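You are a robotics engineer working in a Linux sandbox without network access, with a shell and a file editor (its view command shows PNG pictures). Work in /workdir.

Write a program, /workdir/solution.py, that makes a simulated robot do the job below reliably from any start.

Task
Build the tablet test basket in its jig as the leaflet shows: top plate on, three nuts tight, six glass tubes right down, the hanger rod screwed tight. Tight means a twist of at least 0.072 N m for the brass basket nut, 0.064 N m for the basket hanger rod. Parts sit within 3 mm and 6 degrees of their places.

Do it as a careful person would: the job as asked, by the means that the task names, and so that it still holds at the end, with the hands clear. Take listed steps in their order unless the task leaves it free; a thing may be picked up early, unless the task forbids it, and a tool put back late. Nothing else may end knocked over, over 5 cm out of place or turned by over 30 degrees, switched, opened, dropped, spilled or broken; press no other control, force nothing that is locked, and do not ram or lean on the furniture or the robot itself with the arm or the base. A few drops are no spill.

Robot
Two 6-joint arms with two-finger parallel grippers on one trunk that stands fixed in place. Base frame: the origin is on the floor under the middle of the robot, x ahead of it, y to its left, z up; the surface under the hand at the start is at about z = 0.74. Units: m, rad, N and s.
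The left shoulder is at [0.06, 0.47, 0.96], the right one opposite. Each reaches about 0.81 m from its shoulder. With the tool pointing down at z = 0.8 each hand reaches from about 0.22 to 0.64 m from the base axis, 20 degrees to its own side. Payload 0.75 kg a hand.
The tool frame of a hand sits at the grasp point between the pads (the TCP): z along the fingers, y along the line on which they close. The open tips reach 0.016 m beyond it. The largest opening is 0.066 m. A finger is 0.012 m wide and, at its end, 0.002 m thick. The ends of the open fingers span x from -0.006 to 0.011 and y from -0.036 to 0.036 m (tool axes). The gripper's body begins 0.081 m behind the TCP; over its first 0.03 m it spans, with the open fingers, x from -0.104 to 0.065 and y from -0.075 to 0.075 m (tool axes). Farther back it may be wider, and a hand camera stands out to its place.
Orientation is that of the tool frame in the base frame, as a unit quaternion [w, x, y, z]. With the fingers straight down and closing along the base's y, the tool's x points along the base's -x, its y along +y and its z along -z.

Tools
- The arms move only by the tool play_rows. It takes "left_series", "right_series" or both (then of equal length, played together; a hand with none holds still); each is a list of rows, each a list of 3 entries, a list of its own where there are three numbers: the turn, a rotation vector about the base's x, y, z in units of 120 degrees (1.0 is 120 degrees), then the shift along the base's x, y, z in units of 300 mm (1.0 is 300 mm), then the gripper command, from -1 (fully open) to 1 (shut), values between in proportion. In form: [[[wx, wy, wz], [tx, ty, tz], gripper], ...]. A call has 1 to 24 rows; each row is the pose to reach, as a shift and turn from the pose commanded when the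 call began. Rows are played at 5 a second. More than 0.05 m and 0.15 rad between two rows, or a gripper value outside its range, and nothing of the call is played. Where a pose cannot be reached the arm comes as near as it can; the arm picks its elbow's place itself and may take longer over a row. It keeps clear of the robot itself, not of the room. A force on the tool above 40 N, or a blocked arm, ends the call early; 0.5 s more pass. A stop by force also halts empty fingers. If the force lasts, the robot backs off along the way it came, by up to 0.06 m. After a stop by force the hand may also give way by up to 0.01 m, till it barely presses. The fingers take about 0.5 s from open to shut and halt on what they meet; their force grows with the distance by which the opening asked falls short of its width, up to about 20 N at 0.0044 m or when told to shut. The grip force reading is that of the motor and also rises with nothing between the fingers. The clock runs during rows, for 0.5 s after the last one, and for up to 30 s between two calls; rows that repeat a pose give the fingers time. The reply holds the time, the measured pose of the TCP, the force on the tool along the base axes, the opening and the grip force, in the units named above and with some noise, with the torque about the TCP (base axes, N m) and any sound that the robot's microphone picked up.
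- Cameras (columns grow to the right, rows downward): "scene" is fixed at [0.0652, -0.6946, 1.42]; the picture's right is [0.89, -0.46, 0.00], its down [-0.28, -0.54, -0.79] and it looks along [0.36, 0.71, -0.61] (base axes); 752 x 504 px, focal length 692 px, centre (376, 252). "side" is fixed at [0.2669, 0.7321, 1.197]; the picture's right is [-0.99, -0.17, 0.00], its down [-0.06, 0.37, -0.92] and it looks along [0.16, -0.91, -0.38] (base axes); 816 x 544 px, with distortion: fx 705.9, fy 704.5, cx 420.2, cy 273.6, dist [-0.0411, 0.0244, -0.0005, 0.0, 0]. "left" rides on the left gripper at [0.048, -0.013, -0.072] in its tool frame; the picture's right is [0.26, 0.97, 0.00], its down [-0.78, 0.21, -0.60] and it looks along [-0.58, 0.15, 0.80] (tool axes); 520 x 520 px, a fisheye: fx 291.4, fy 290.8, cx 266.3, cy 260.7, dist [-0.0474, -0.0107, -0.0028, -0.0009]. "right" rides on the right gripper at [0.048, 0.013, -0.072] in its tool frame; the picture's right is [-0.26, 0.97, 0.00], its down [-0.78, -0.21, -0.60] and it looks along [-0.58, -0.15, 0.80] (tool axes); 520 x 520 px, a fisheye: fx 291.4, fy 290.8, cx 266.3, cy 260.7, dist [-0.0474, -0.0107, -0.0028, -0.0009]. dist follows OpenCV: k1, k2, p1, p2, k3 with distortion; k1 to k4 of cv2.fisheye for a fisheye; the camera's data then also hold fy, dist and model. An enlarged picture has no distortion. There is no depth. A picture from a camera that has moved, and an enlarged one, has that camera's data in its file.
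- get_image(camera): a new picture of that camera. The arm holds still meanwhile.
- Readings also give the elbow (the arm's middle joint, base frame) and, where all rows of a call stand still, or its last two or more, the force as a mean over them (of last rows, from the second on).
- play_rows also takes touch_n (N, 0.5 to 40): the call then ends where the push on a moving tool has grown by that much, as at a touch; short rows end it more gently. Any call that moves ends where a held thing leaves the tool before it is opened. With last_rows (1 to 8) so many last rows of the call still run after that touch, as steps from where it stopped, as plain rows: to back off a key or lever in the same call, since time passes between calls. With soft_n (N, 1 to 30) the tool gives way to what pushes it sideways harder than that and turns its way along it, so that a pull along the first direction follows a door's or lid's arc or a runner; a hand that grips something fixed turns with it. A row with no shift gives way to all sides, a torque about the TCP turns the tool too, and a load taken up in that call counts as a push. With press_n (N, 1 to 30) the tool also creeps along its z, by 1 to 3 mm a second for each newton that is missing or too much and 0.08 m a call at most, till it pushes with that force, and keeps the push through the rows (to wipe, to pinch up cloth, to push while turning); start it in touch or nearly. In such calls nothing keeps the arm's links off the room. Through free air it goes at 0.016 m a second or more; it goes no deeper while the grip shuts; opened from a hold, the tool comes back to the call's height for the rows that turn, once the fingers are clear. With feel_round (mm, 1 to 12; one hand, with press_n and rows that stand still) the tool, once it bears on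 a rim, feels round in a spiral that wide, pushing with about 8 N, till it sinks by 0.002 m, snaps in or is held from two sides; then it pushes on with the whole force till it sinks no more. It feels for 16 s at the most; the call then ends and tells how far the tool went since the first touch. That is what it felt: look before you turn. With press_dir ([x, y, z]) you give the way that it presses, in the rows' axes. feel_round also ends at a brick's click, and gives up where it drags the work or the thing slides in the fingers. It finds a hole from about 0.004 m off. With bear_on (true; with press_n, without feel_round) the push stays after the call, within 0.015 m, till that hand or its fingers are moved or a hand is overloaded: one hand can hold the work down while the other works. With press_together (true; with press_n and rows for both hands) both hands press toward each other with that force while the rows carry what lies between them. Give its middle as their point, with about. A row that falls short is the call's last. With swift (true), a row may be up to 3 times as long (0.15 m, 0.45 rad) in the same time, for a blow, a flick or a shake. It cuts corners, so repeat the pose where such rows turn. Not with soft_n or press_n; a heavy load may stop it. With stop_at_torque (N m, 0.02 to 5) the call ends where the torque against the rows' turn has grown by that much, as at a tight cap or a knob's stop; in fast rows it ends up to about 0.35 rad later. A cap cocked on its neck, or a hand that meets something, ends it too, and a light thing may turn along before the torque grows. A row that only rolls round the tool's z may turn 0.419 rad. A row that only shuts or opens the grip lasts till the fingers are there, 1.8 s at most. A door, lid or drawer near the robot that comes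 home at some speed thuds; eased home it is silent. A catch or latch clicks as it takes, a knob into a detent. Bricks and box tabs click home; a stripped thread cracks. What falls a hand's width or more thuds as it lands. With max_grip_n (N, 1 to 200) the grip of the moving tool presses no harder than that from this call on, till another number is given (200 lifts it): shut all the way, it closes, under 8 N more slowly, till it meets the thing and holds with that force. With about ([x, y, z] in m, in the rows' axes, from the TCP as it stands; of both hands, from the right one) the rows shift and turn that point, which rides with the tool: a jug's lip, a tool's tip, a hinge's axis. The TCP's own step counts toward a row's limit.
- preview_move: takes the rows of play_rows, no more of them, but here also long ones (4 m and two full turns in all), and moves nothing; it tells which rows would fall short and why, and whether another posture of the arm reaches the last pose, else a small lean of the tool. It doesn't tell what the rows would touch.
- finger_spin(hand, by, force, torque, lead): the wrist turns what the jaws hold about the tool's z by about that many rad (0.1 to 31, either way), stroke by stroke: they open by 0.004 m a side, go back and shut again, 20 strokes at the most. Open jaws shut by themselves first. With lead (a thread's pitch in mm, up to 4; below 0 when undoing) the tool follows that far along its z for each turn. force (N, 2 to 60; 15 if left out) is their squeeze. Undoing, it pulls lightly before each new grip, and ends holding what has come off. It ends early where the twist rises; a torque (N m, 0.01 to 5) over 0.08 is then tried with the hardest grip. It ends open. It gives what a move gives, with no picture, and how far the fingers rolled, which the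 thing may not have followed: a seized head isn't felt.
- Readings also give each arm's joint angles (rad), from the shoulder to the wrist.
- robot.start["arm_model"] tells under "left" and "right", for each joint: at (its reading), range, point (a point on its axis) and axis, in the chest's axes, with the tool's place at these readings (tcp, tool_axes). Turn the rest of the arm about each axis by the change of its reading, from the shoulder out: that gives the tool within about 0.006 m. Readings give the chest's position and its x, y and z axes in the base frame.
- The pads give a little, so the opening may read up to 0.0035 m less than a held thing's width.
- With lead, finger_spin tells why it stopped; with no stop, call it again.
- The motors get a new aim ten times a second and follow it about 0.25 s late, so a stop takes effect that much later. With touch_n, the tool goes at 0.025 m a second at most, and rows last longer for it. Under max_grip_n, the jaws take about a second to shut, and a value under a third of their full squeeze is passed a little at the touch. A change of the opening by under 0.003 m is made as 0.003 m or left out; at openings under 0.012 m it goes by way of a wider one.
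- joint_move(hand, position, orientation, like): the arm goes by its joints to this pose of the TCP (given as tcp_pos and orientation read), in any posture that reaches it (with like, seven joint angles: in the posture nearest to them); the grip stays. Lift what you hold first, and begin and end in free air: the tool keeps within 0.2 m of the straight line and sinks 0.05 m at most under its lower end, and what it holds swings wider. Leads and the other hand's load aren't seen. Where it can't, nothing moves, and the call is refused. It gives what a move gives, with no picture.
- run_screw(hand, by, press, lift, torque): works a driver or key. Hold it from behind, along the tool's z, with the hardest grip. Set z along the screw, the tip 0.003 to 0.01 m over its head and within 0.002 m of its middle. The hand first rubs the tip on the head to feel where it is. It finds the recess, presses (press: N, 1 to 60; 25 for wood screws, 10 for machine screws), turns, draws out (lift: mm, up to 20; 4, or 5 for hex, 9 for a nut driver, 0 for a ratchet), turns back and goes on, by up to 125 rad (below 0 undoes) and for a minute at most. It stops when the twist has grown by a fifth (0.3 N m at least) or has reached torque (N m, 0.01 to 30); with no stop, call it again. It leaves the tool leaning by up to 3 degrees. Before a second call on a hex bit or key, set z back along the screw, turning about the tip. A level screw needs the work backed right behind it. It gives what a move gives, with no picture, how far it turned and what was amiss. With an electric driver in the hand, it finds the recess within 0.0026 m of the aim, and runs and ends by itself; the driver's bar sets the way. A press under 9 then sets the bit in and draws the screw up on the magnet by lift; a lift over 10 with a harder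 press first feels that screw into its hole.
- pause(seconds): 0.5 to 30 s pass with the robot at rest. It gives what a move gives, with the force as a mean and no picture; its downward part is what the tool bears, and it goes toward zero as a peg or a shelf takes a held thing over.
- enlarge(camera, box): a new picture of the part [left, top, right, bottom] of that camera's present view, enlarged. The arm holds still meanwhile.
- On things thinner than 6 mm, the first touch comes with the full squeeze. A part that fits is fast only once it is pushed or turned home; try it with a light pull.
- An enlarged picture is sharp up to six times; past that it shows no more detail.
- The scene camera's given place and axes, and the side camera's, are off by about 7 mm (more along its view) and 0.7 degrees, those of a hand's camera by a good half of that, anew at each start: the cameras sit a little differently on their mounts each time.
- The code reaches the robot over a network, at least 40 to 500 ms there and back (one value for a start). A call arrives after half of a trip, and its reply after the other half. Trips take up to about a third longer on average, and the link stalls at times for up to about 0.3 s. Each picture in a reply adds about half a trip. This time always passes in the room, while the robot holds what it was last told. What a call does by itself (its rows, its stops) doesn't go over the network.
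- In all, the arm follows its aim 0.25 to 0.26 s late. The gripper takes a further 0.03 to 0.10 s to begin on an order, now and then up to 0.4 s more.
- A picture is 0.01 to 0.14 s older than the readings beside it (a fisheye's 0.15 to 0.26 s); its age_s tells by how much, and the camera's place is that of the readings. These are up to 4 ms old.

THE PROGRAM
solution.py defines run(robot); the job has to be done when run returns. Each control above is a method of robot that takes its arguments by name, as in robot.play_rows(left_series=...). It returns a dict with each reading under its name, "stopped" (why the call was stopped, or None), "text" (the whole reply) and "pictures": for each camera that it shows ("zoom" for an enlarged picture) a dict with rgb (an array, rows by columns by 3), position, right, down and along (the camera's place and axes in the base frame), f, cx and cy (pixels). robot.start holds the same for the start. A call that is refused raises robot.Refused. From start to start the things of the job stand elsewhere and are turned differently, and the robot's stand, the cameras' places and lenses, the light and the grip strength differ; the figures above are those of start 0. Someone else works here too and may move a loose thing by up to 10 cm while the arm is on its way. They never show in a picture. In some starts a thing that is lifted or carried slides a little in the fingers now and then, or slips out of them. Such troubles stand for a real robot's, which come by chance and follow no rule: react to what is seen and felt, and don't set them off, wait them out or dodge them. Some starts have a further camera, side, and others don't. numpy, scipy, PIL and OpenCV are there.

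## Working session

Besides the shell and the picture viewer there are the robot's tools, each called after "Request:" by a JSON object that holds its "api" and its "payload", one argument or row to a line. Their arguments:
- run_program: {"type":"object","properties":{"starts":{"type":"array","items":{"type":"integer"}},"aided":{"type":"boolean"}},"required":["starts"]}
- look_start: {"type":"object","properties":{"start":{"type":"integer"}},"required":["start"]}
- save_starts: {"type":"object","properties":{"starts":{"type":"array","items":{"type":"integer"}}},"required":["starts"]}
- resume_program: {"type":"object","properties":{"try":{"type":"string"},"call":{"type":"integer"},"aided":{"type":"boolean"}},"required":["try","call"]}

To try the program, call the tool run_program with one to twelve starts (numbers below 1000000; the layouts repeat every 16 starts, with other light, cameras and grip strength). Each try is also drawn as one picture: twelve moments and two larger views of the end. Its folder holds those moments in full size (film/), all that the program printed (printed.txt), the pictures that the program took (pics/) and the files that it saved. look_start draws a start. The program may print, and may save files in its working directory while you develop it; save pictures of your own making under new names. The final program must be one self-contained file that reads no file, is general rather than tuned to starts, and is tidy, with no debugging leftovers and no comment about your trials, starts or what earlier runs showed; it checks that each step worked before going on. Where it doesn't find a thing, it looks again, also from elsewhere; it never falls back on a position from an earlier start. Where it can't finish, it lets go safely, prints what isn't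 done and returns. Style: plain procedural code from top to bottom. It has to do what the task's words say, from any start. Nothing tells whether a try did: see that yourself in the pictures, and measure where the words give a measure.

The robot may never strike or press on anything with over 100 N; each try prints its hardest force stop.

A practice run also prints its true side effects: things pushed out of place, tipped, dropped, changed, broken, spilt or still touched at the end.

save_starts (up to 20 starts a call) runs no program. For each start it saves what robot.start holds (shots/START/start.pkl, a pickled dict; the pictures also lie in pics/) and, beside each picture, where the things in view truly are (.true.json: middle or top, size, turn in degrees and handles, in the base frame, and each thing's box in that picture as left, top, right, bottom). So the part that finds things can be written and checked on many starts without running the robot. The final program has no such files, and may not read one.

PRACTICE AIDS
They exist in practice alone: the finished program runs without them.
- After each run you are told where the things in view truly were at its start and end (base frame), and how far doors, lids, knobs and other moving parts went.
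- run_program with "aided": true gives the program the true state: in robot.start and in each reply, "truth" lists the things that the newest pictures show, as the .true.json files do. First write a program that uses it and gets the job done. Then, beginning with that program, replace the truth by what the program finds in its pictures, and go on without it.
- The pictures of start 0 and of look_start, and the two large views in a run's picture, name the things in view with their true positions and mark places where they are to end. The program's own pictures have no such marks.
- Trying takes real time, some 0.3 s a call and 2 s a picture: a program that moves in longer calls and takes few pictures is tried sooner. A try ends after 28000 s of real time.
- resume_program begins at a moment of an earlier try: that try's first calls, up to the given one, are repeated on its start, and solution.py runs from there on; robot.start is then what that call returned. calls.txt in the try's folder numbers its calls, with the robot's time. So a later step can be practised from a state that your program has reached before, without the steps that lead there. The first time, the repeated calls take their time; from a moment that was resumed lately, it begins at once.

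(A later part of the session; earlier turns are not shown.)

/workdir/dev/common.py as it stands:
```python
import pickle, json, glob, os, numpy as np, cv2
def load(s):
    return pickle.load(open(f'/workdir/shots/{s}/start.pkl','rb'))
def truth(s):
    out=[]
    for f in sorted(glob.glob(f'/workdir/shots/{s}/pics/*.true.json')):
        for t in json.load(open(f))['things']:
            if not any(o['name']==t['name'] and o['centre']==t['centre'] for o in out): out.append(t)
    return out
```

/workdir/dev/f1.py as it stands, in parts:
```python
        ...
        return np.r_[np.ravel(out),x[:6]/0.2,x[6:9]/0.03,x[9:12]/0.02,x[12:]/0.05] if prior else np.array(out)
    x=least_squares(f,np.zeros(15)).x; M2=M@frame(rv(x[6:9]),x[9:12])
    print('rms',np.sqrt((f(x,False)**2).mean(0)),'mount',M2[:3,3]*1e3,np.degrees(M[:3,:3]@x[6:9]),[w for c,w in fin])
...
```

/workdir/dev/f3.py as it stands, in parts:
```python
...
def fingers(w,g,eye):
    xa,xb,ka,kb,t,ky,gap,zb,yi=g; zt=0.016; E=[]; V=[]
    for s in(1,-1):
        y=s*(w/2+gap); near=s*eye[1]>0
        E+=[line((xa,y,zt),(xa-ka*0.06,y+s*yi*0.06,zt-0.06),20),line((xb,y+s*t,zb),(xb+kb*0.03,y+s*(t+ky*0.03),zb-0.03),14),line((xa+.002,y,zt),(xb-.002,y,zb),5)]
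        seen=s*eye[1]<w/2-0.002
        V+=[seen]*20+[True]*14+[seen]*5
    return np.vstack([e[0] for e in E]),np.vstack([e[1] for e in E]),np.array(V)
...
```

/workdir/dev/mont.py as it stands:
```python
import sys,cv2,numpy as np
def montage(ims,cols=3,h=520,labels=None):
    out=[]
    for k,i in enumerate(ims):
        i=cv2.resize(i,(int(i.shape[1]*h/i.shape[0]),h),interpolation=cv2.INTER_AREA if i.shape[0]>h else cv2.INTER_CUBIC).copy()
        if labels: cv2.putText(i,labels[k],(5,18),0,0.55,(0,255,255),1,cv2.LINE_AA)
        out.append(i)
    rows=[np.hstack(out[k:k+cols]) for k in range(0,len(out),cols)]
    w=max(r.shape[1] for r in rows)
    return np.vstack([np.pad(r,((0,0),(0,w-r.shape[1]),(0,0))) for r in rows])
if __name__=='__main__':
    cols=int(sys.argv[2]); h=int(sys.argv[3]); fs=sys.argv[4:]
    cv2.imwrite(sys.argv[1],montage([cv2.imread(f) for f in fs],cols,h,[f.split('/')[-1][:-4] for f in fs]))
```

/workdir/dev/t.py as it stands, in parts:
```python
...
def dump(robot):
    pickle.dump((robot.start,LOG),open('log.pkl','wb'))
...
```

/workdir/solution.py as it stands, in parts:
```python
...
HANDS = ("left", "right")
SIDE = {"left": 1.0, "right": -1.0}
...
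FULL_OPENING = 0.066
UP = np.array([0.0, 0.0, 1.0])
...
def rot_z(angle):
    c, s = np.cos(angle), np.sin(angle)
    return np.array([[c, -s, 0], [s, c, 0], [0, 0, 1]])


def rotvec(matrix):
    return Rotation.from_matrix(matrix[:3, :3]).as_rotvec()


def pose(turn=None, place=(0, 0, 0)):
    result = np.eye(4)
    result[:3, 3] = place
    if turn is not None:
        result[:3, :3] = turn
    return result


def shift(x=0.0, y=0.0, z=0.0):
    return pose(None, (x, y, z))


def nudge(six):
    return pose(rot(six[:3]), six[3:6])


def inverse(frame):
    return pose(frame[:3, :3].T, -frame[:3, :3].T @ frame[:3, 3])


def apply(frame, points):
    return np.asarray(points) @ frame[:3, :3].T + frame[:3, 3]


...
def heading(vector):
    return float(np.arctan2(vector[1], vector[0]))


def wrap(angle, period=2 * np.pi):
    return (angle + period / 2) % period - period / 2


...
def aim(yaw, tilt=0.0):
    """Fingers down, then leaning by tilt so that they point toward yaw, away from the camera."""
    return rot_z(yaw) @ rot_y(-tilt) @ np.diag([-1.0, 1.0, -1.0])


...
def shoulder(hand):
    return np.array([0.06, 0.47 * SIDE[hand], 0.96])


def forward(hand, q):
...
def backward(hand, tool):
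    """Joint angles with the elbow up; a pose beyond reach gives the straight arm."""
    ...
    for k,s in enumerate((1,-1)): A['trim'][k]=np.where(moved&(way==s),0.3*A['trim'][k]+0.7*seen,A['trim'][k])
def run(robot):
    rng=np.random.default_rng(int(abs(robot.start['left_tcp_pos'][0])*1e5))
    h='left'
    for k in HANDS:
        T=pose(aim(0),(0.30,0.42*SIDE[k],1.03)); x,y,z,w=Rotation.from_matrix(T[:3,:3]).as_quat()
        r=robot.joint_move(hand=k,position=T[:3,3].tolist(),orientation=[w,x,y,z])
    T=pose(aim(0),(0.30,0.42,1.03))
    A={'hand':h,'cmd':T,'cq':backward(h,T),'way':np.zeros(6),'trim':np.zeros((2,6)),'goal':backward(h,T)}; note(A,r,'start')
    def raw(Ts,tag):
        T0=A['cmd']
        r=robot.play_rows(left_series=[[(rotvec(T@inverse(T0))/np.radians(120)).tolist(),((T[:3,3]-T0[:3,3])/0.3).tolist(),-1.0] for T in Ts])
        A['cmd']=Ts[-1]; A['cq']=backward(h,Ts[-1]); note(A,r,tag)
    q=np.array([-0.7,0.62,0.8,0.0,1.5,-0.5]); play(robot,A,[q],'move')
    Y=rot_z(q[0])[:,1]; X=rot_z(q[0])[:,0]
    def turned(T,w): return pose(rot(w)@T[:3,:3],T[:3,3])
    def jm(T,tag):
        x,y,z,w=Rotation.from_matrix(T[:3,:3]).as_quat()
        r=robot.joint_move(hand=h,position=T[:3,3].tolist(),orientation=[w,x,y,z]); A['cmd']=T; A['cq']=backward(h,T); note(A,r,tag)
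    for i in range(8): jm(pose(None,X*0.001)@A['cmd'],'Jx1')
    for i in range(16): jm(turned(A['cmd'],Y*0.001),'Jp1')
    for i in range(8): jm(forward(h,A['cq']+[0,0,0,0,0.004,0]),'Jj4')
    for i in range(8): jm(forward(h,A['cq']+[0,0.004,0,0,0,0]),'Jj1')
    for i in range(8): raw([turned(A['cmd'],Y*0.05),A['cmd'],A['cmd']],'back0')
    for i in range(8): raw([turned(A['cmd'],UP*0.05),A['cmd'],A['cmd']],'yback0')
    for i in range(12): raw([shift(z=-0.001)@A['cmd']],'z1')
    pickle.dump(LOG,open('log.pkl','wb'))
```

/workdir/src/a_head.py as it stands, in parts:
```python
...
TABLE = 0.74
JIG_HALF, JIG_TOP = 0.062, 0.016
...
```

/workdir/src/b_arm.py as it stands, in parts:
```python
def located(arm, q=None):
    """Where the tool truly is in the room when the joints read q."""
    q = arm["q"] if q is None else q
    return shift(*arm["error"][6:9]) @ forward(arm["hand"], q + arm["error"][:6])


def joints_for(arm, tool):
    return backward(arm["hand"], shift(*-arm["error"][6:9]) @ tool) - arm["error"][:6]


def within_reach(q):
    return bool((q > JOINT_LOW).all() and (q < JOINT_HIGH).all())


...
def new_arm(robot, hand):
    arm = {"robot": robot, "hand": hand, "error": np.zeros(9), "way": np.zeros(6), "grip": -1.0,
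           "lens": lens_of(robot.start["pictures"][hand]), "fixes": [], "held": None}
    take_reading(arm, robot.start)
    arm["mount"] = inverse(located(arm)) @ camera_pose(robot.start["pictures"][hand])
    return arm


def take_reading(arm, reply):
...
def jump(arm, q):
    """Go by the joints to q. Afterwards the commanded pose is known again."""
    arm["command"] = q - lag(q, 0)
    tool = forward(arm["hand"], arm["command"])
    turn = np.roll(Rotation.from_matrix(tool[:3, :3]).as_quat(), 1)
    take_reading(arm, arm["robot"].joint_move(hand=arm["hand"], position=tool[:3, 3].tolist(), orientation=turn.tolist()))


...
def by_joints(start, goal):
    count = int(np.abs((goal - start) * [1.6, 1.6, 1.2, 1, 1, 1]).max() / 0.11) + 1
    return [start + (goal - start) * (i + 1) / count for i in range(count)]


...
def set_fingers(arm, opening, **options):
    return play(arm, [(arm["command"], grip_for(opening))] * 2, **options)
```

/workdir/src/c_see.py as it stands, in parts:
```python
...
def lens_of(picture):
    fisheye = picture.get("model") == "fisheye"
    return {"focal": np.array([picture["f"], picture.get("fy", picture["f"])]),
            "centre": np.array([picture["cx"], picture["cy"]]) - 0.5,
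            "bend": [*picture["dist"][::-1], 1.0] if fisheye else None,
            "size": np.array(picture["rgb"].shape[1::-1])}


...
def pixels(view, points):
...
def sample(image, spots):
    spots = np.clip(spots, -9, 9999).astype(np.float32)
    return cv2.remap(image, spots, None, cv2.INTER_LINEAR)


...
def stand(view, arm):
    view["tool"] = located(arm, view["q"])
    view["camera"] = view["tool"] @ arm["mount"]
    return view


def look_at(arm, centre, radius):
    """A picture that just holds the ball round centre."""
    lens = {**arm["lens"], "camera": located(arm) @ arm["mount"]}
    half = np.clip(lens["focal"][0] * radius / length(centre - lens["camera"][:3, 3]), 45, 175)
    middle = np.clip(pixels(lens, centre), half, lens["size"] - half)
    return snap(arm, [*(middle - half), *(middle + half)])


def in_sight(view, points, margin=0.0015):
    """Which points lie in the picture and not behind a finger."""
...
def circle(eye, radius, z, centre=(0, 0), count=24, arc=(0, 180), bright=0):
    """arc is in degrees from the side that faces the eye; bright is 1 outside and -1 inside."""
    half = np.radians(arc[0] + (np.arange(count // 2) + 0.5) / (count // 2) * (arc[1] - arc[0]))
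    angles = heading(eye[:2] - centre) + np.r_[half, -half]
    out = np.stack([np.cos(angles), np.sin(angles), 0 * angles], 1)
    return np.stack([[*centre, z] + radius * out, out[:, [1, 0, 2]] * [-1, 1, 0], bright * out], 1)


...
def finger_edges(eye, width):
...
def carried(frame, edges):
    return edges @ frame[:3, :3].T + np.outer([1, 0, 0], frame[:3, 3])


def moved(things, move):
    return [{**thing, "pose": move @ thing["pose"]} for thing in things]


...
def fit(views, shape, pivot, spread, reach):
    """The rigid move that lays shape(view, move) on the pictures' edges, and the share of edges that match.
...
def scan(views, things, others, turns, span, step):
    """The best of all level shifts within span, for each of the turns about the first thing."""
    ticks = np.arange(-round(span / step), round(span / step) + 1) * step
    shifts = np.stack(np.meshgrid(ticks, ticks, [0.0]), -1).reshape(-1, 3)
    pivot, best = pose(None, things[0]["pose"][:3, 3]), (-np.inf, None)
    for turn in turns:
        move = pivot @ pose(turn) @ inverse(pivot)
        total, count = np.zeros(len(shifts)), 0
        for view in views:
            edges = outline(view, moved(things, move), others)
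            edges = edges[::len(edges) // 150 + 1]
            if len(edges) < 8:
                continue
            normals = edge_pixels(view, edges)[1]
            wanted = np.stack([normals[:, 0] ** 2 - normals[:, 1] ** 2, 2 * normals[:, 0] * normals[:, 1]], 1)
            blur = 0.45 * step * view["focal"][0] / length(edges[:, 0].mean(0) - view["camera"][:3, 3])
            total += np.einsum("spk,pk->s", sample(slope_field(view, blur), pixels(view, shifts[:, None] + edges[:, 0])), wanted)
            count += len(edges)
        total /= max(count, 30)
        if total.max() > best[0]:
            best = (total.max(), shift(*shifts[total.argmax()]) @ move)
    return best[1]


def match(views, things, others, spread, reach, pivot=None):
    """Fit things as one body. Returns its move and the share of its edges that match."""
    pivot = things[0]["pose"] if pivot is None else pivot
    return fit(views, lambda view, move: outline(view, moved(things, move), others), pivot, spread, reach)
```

```bash
cd /workdir/src; python3 - <<'E'
s=open('b_arm.py').read()
s=s.replace('''    return shift(*arm["error"][6:9]) @ forward(arm["hand"], q + arm["error"][:6])
''','''    return shift(*arm["error"][6:9]) @ forward(arm["hand"], q + arm["error"][:6]) @ nudge(arm["error"][9:])
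''').replace('''    return backward(arm["hand"], shift(*-arm["error"][6:9]) @ tool) - arm["error"][:6]
''','''    return backward(arm["hand"], shift(*-arm["error"][6:9]) @ tool @ inverse(nudge(arm["error"][9:]))) - arm["error"][:6]
''').replace('np.zeros(9)','np.zeros(15)')
open('b_arm.py','w').write(s)
s=open('c_see.py').read()
s=s.replace('move = pivot @ pose(turn) @ inverse(pivot)','move = pivot @ turn @ inverse(pivot)')
open('c_see.py','w').write(s)
E
cat > d_room.py <<'E'


# ---------------------------------------------------------------- calibration

ERROR_SPREAD = np.r_[[0.05] * 6, 0.03, 0.03, 0.01, [0.005] * 3, [0.001] * 3]
LOOKOUTS = [(0.27, 0.16), (0.27, -0.02), (0.27, 0.32), (0.40, 0.10)]


def park(arm):
    jump(arm, backward(arm["hand"], pose(aim(0), (0.30, 0.42 * SIDE[arm["hand"]], 1.03))))


def go_high(arm, tool):
    """Move through the free air above everything on the table."""
    q = joints_for(arm, tool)
    return within_reach(q) and follow(arm, by_joints(arm["q"], q), hold=2)


def measure_mount(arm):
    """Find the camera's place on the hand from the outlines of the fingers."""
    views = []
    for opening in (0.030, 0.048, FULL_OPENING):
        set_fingers(arm, opening)
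        views.append({**snap(arm, [130, 110, 400, 380]), "camera": arm["mount"]})
    eye, best = arm["mount"][:3, 3], (0, None)
    for first in (shift(), shift(0.004), shift(-0.004), shift(y=0.004), shift(y=-0.004)):
        for reach, turn in ((0.005, 0.003), (0.001, 0.01)):
            move, share = fit(views, lambda view, move: carried(move @ first, finger_edges(eye, view["width"])),
                              pose(None, eye), [turn] * 3 + [0.005] * 3, reach)
            first = move @ first
        if share > best[0]:
            best = (share, first)
        if share > 0.8:
            break
    if best[0] > 0.5:
        arm["mount"] = inverse(best[1]) @ arm["mount"]
    return best[0] > 0.5


def calibrate(job, arm):
    """Fit the arm's errors to all camera poses that the jig has given."""
    def misfit(scaled):
        trial, rows = {**arm, "error": scaled * ERROR_SPREAD}, [scaled]
        for q, jig_in_camera in arm["fixes"]:
            off = inverse(job["jig"]["pose"]) @ located(trial, q) @ arm["mount"] @ jig_in_camera
            rows += [apply(off, 0.04 * UP) / 0.0005 - 80 * UP, cv2.Rodrigues(off[:3, :3])[0].ravel() / 0.003]
        return np.concatenate(rows)
    arm["error"] = least_squares(misfit, arm["error"] / ERROR_SPREAD, loss="soft_l1", f_scale=2, max_nfev=12).x * ERROR_SPREAD


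def level_map(view, z, low, high, step):
    """The picture laid flat on the plane at height z: the grid's points, its colours, and where it is seen."""
    grid = np.stack(np.meshgrid(np.arange(low[0], high[0], step), np.arange(low[1], high[1], step), [z]), -1)[:, :, 0]
    return grid, sample(view["image"], pixels(view, grid)), in_sight(view, grid)


def peaks(score, apart, floor, most):
    tops = np.argwhere((score >= cv2.dilate(score, np.ones((2 * apart + 1,) * 2))) & (score > floor))
    return sorted(map(tuple, tops), key=lambda top: -score[top])[:most]


def jig_guesses(view):
    """Poses of light squares with a dark disc in them."""
    grid, colours, seen = level_map(view, TABLE + JIG_TOP, (0.2, -0.4), (0.75, 0.45), 0.004)
    grey = np.where(seen, colours.min(2), np.median(colours.min(2)[seen]))
    x, y = np.meshgrid(*[np.arange(-24, 25) * 0.004] * 2)
    yaws, scores = np.radians(np.arange(-45, 45, 10)), []
    for yaw in yaws:
        square = np.maximum(abs(x * np.cos(yaw) + y * np.sin(yaw)), abs(y * np.cos(yaw) - x * np.sin(yaw)))
        zones = [(np.hypot(x, y) > 0.055) & (square < 0.058), np.hypot(x, y) < 0.045, (square > 0.068) & (square < 0.082)]
        light, disc, around = [cv2.filter2D(grey, -1, zone / zone.sum()) for zone in zones]
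        scores.append(np.minimum(light - disc, light - around))
    return [pose(rot_z(yaws[np.argmax(scores, 0)[top]]), grid[top]) for top in peaks(np.max(scores, 0), 10, 0.03, 3)]


def match_basket(view, basket, others, doubt):
    """The move that lays the basket on the picture when the camera's place is in doubt by that much."""
    move = np.eye(4)
    if doubt > 0.002:
        tries = [shift(z=z * doubt) @ pose(rot_z(yaw * doubt)) for z in (-1, -0.5, 0, 0.5, 1) for yaw in (-5, -2.5, 0, 2.5, 5)]
        move = scan([view], basket, others, tries if doubt > 0.008 else [np.eye(4)], doubt, max(doubt / 8, 0.001))
        move = match([view], moved(basket, move), others, [3 * doubt] * 3 + [doubt] * 3, 0.004)[0] @ move
    better, share = match([view], moved(basket, move), others, [0.01] * 3 + [0.003] * 3, 0.0015)
    return better @ move, share


def add_fix(job, arm, view, seen):
    arm["fixes"].append((view["q"], inverse(view["camera"]) @ seen))
    calibrate(job, arm)


def find_jig(job, arm):
    """Look for the jig with an arm that is not yet calibrated."""
    for x, y in LOOKOUTS:
        place = np.array([x, y * SIDE[arm["hand"]], 0.99])
        if not go_high(arm, pose(aim(-0.5 * SIDE[arm["hand"]], 0.4), place)):
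            continue
        arm["measured"] = arm.get("measured") or measure_mount(arm)
        for guess in jig_guesses(snap(arm, [70, 20, 450, 400])) if arm["measured"] else []:
            view = look_at(arm, guess[:3, 3] + 0.02 * UP, 0.12)
            jigs = [{"kind": "jig", "pose": guess @ pose(rot_z(quarter * np.pi / 2))} for quarter in range(4)]
            fits = [(*match_basket(view, [jig], [], 0.02), jig["pose"]) for jig in jigs]
            move, share, start = max(fits, key=lambda result: result[1])
            if share > 0.55:
                seen = move @ start
                job.setdefault("jig", {"kind": "jig", "pose": pose(rot_z(heading(seen[:, 0])), [*seen[:2, 3], TABLE + JIG_TOP])})
                add_fix(job, arm, view, seen)
                return True
    return False


def sight_jig(job, arm, doubt):
    """Take the jig from where the hand is, and improve the calibration with it."""
    view = look_at(arm, job["jig"]["pose"][:3, 3] + 0.02 * UP, 0.095 + doubt)
    move, share = match_basket(view, [job["jig"]], [], doubt)
    if share > 0.55:
        add_fix(job, arm, view, move @ job["jig"]["pose"])
    return share > 0.55


def facing_jig(job, arm, turn, distance, height, slant):
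    """A tool pose turned about the jig from the shoulder's side, with the jig slant ahead of the fingers."""
    centre = job["jig"]["pose"][:3, 3]
    yaw = heading(centre - shoulder(arm["hand"])) + turn * SIDE[arm["hand"]]
    for back in np.arange(distance, 0.4, 0.02):
        tilt = np.clip(np.arctan2(back + 0.06, height + 0.05) - slant, 0, 0.8)
        tool = pose(aim(yaw, tilt), centre + rot_z(yaw) @ [-back, 0, height])
        if within_reach(joints_for(arm, tool)):
            break
    return tool


def calibrate_arm(job, arm):
    if not find_jig(job, arm):
        return False
    for turn, distance, height, slant in ((0, 0.12, 0.2, 0.1), (0.7, 0.12, 0.17, 0.5), (0.9, 0.06, 0.17, 0.0),
                                          (0, 0.02, 0.15, 0.5), (-0.5, 0.04, 0.16, -0.1), (-0.2, 0.16, 0.15, 0.2)):
        if go_high(arm, facing_jig(job, arm, turn, distance, height, slant)):
            sight_jig(job, arm, 0.016 if len(arm["fixes"]) < 4 else 0.006)
    return len(arm["fixes"]) >= 4


def anchor_room(job, arm):
    """Lay the room's axes on this arm's base."""
    pivot = pose(None, shoulder(arm["hand"]))
    back = pivot @ pose(rot_z(-arm["error"][0])) @ inverse(pivot) @ shift(*-arm["error"][6:8])
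    job["jig"]["pose"] = back @ job["jig"]["pose"]
    arm["error"][[0, 6, 7]] = 0
E
cd ../dev; cat > wrap.py <<'E'


# ================= development wrapper =================
import pickle, time, os, traceback
np.set_printoptions(precision=2, suppress=True, linewidth=200)
DEV = {"n": 0, "log": [], "views": [], "time": 0, "verbose": False}
class Proxy:
    def __init__(self, robot):
        self._r = robot; self.start = robot.start; self.Refused = robot.Refused
    def __getattr__(self, name):
        f = getattr(self._r, name)
        def call(**kw):
            r = f(**kw); DEV["n"] += 1; DEV["time"] = r.get("time", DEV["time"]); DEV["last"] = r
            if r.get("truth"): DEV["truth"] = r["truth"]
            small = {k: v for k, v in r.items() if k != "pictures"}
            DEV["log"].append((DEV["n"], name, {k: v for k, v in kw.items() if not k.endswith("series")}, small))
            if r.get("stopped") or "out of reach" in r.get("text", "") or name == "finger_spin" or "feel_round" in kw or "sound" in r.get("text", "").lower() or "heard" in r.get("text", "").lower():
                say("  !", name, r.get("stopped"), "|", " / ".join(l for l in r["text"].split("\n") if not l.startswith(("left_", "right_", "chest", "time")))[:400])
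            return r
        return call
def say(*a):
    print("[%d %.0fs cpu%.0f]" % (DEV["n"], DEV["time"], time.process_time()), *a, flush=True)
_snap = snap
def snap(arm, box):
    v = _snap(arm, box); v["n"] = DEV["n"]
    DEV["views"].append({**{k: x for k, x in v.items() if k not in ("image", "slopes")}, "hand": arm["hand"], "tag": DEV.get("tag")})
    return v
def six(T, at=None):
    p = T[:3, 3] if at is None else apply(T, at) - at
    return np.r_[p * 1e3, np.degrees(rotvec(T))]
_add_fix = add_fix
def add_fix(job, arm, view, seen):
    say(arm["hand"], "fix", len(arm["fixes"]), six(inverse(job["jig"]["pose"]) @ seen))
    _add_fix(job, arm, view, seen)
_follow = follow
def follow(arm, path, *a, **k):
    ok = _follow(arm, path, *a, **k)
    DEV["log"].append((DEV["n"], "follow", arm["hand"], (path[-1], arm["q"].copy(), arm["command"].copy(), arm["way"].copy(), len(path), arm["held"] is not None)))
    return ok
def strip(job):
    return {**job, "robot": None, "arms": {h: {**a, "robot": None} for h, a in job["arms"].items()}}
def save(job, name):
    pickle.dump((DEV["n"], strip(job)), open("job_%s.pkl" % name, "wb")); say("SAVED", name)
def restore(robot, path):
    DEV["n"], job = pickle.load(open("/workdir/runs/" + path, "rb")); job["robot"] = robot
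    for a in job["arms"].values(): a["robot"] = robot; take_reading(a, robot.start) if a["hand"] + "_tcp_pos" in robot.start else None
    return job
def run(robot):
    try:
        main(Proxy(robot))
    except Exception:
        traceback.print_exc(); print(traceback.format_exc())
    say("END")
    pickle.dump((DEV["log"], DEV["views"]), open("log.pkl", "wb"))
E
cat > build.py <<'E'
import sys,glob
src=''.join(open(f).read() for f in sorted(glob.glob('/workdir/src/*.py')))
if len(sys.argv)>1:
    src=src.replace('\ndef run(robot):','\ndef real_run(robot):')+open('/workdir/dev/wrap.py').read()+'\n'+''.join(open('/workdir/dev/'+f).read() for f in sys.argv[1:])
open('/workdir/solution.py','w').write(src); compile(src,'solution','exec'); print(src.count('\n'),'lines')
E
cat > lib.py <<'E'
import glob,pickle,time,sys,json
exec(''.join(open(f).read() for f in sorted(glob.glob('/workdir/src/*.py'))))
from mont import montage
import common
np.set_printoptions(precision=2,suppress=True,linewidth=200)
def six(T,at=None):
    p=T[:3,3] if at is None else apply(T,at)-at
    return np.r_[p*1e3,np.degrees(rotvec(T))]
def prep(rgb): return cv2.GaussianBlur(np.sqrt(rgb.astype(np.float32)/255),(0,0),0.7)
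def views_of(run):
    log,views=pickle.load(open(f'/workdir/runs/{run}/log.pkl','rb'))
    fs=sorted(glob.glob(f'/workdir/runs/{run}/pics/*_zoom.png'),key=lambda f:int(f.split('/')[-1].split('_')[0]))
    by={int(f.split('/')[-1].split('_')[0]):f for f in fs}
    for v in views: v['file']=by.get(v['n'])
    return log,views
def load_view(v):
    return {**v,'image':prep(cv2.imread(v['file'])[:,:,::-1]),'slopes':{}}
def job_of(run,name): return pickle.load(open(f'/workdir/runs/{run}/job_{name}.pkl','rb'))[1]
def draw(view,edges=None,k=2,im=None,col=(0,0,255),r=18):
    if im is None: im=cv2.resize((255*np.clip(view['image'][:,:,::-1],0,1)**1.5).astype('uint8'),None,fx=k,fy=k,interpolation=cv2.INTER_CUBIC)
    if edges is not None and len(edges):
        for p in pixels(view,edges[:,0]):
            if np.abs(p).max()<5000: cv2.circle(im,(int(((p[0]+0.5)*k-0.5)*16),int(((p[1]+0.5)*k-0.5)*16)),r,col,-1,cv2.LINE_AA,4)
    return im
E
cat > t1.py <<'E'
def main(robot):
    job = {"robot": robot, "arms": {h: new_arm(robot, h) for h in HANDS}}
    for a in job["arms"].values(): park(a)
    for h, a in job["arms"].items():
        DEV["tag"] = "cal"
        say(h, calibrate_arm(job, a), "mount", six(a["mount"])[:3], a["error"] * np.r_[[57.3] * 6, [1e3] * 3, [57.3] * 3, [1e3] * 3])
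        if h == "left": anchor_room(job, a)
        say("jig", six(job["jig"]["pose"]))
        DEV["tag"] = "survey"
        ys = (0.08, 0.24, 0.40) if h == "left" else (0.02, -0.14, -0.30)
        for x, yy in ((0.29, ys), (0.44, ys[::-1])):
            for y in yy:
                T = pose(aim(-0.25 * SIDE[h], 0.25), (x, y, 1.02))
                if not go_high(a, T):
                    T = pose(aim(-0.7 * SIDE[h], 0.5), (x, y, 1.02))
                    if not go_high(a, T): say("unreachable", x, y); continue
                snap(a, [70, 20, 450, 400]); snap(a, [70, 10, 270, 210]); snap(a, [250, 10, 450, 210]); snap(a, [160, 170, 360, 370])
        park(a)
    save(job, "survey")
E
cat > o1.py <<'E'
from lib import *
# offline check of jig search and mount fit on old pictures
for s in (1,7,11,4):
    st,LOG=pickle.load(open(f'../runs/007_start{s}/log.pkl','rb'))
    pics=[]
    for i,(name,tag,kw,r,dt,cmd) in enumerate(LOG):
        if name in('play_rows','joint_move'): last=r
        if name=='enlarge' and tag in('finger','roll'): pics.append((tag,kw['camera'],r['pictures']['zoom'],last))
    h=pics[0][1]
    class R: start=st
    arm=new_arm(R,h); 
    def mk(p):
        take_reading(arm,p[3]); return stand({**lens_of(p[2]),'image':prep(p[2]['rgb']),'q':arm['q'],'width':arm['width'],'slopes':{}},arm)
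    it=iter([p for p in pics if p[0]=='finger'][:3])
    snap=lambda a,b: mk(next(it)); set_fingers=lambda *a:None
    t=time.time(); print(s,measure_mount(arm),six(arm['mount'])[:3],time.time()-t)
    for p in [p for p in pics if p[0]=='roll'][1:4]:
        v=mk(p); t=time.time(); gs=jig_guesses(v); print('  ',[six(g)[[0,1,5]] for g in gs],time.time()-t)
        for k in range(4):
            t=time.time(); jig={'kind':'jig','pose':gs[0]@pose(rot_z(k*np.pi/2))}; m,sh=match_basket(v,[jig],[],0.02); print('     ',k,round(sh,2),six(m@jig['pose']),round(time.time()-t,2))
E
python3 o1.py
```

```text
Traceback (most recent call last):
  File "/workdir/dev/o1.py", line 16, in <module>
    t=time.time(); print(s,measure_mount(arm),six(arm['mount'])[:3],time.time()-t)
                           ~~~~~~~~~~~~~^^^^^
  File "<string>", line 583, in measure_mount
  File "<string>", line 256, in set_fingers
KeyError: 'command'
```

```bash
cd /workdir/dev; sed -i "s/^from lib import \*/exec(open('lib.py').read())/" o1.py; python3 o1.py
```

```text
1 True [ 44.53 -17.77 -71.84] 0.09511303901672363
   [array([432., 128.,  -5.]), array([444.,  28.,  15.]), array([380.,  24.,  -5.])] 0.06520295143127441
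      0 0.82 [432.31 127.64 757.42  -1.87   2.97   0.65] 0.19
      1 0.35 [431.61 144.04 755.9   -0.79   2.01  90.64] 0.14
      2 0.61 [ 432.35  127.63  757.48   -5.04   -2.96 -179.25] 0.14
      3 0.37 [436.36 115.14 738.26  -1.37   0.14 -91.24] 0.14
   [array([432., 128.,   5.]), array([440.,  32.,   5.]), array([384., -68.,  -5.])] 0.0560762882232666
      0 0.86 [432.38 127.36 757.44  -1.94   2.91   0.65] 0.17
      1 0.36 [425.64 135.2  730.73  -0.5    0.53  94.2 ] 0.14
      2 0.6 [ 432.37  127.33  757.43   -4.45   -2.79 -179.25] 0.14
      3 0.41 [422.26 133.89 731.28  -1.62  -1.03 -89.98] 0.14
   [array([432., 128.,   5.]), array([544., 172., -45.]), array([488.,  24.,  15.])] 0.05697512626647949
      0 0.84 [432.52 127.13 757.56  -2.08   2.98   0.62] 0.18
      1 0.36 [432.52 113.02 755.28   0.1    0.1   91.37] 0.14
      2 0.59 [ 432.5   127.12  757.58   -4.54   -3.13 -179.31] 0.14
      3 0.33 [431.85 112.79 754.33   0.45   1.93 -89.85] 0.14
7 True [ 50.12  11.97 -75.79] 0.03888559341430664
   [array([440., -84.,  -5.]), array([ 408., -192.,  -35.]), array([528., -96.,  -5.])] 0.0551149845123291
      0 0.79 [443.62 -84.42 755.47  -2.96   0.15  -3.3 ] 0.15
      1 0.3 [432.62 -89.06 732.45  -0.74   0.42  90.13] 0.14
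      2 0.57 [443.46 -84.43 755.52  -0.87   4.43 176.66] 0.15
      3 0.3 [456.17 -87.27 737.15  -2.78   1.27 -93.51] 0.13
   [array([444., -84.,  -5.]), array([ 560., -104.,  -35.]), array([616., -32., -35.])] 0.056868791580200195
      0 0.82 [443.66 -84.17 755.73  -2.72   0.14  -3.29] 0.15
      1 0.35 [433.17 -84.13 754.31   0.48   0.02  86.75] 0.14
      2 0.58 [443.69 -84.16 755.85   0.54   4.42 176.67] 0.14
      3 0.56 [443.46 -84.34 755.34  -1.02  -1.69 -93.3 ] 0.14
   [array([444., -84.,  -5.]), array([ 404., -188.,  -35.]), array([ 332., -136.,  -35.])] 0.056087493896484375
      0 0.82 [443.49 -84.44 755.5   -2.83   0.29  -3.26] 0.16
      1 0.31 [433.57 -89.81 735.41  -0.7    0.11  86.83] 0.14
      2 0.56 [443.5  -84.44 755.68   0.58   4.31 176.69] 0.14
      3 0.32 [432.15 -84.61 755.81   0.18   0.32 -93.22] 0.14
11 True [ 50.58 -15.04 -78.05] 0.03780412673950195
   [array([440., 120.,  -5.]), array([544., 116.,  -5.]), array([472.,   4.,  35.])] 0.05682826042175293
      0 0.81 [440.23 119.02 757.78  -2.47  -0.32  -2.69] 0.16
      1 0.29 [440.68 134.35 756.49  -1.62  -0.36  87.2 ] 0.14
      2 0.59 [440.27 118.99 757.85   0.11   3.59 177.29] 0.14
      3 0.3 [458.67 128.01 729.15  -0.22  -2.28 -92.97] 0.14
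   [array([440., 120.,  -5.]), array([336., 112.,   5.]), array([472.,   4.,  35.])] 0.05630040168762207
      0 0.8 [440.17 119.27 757.71  -2.22  -0.14  -2.71] 0.16
      1 0.34 [427.53 119.3  758.24  -0.16  -0.02  87.24] 0.14
      2 0.56 [440.17 119.19 757.82   0.38   2.77 177.26] 0.14
      3 0.32 [433.38 111.67 732.11  -0.26  -1.41 -92.65] 0.14
   [array([440., 116.,  -5.]), array([540., 112.,  -5.]), array([392.,   8., -45.])] 0.05596637725830078
      0 0.72 [440.19 119.05 757.98  -0.28   0.49  -2.61] 0.16
      1 0.38 [440.56 132.29 757.4   -2.75   0.75  87.34] 0.14
      2 0.62 [440.18 119.1  758.11   0.06   2.93 177.29] 0.14
      3 0.39 [431.06 106.02 728.61  -0.57  -2.33 -92.42] 0.15
4 True [ 50.14 -14.28 -75.79] 0.03633260726928711
   [array([448.,  76.,   5.]), array([440., -24.,  -5.]), array([456., 172.,  -5.])] 0.055535078048706055
      0 0.72 [446.87  74.95 756.04   0.1   -2.11   0.18] 0.15
      1 0.25 [450.22  87.44 752.68   1.98   0.53  90.64] 0.14
      2 0.48 [ 446.94   75.18  755.16   -0.04   -1.39 -179.68] 0.14
      3 0.22 [460.63  84.9  734.31  -1.58  -1.84 -87.4 ] 0.14
   [array([448.,  76.,   5.]), array([496., 184., -45.]), array([444., -24.,  -5.])] 0.055765390396118164
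      0 0.72 [447.06  75.23 756.06   0.36  -2.12   0.3 ] 0.16
      1 0.23 [433.17  75.19 755.29   0.69   0.75  89.4 ] 0.14
      2 0.5 [ 447.07   75.01  756.04    2.65    1.9  -179.71] 0.14
      3 0.22 [431.6   79.19 736.91  -1.58   1.06 -88.97] 0.14
   [array([448.,  76.,   5.]), array([488., 184., -35.]), array([556., 116.,  35.])] 0.05554389953613281
      0 0.73 [447.26  75.24 755.95   0.15  -2.36   0.26] 0.15
      1 0.32 [447.85  89.18 759.08   0.74   1.77  90.3 ] 0.13
      2 0.56 [ 447.47   75.12  755.5     0.68    1.89 -179.75] 0.14
      3 0.28 [449.91  73.91 779.23  -1.66  -0.13 -89.52] 0.14
```

```bash
cd /workdir/dev; python3 build.py t1.py
```

```text
782 lines
```

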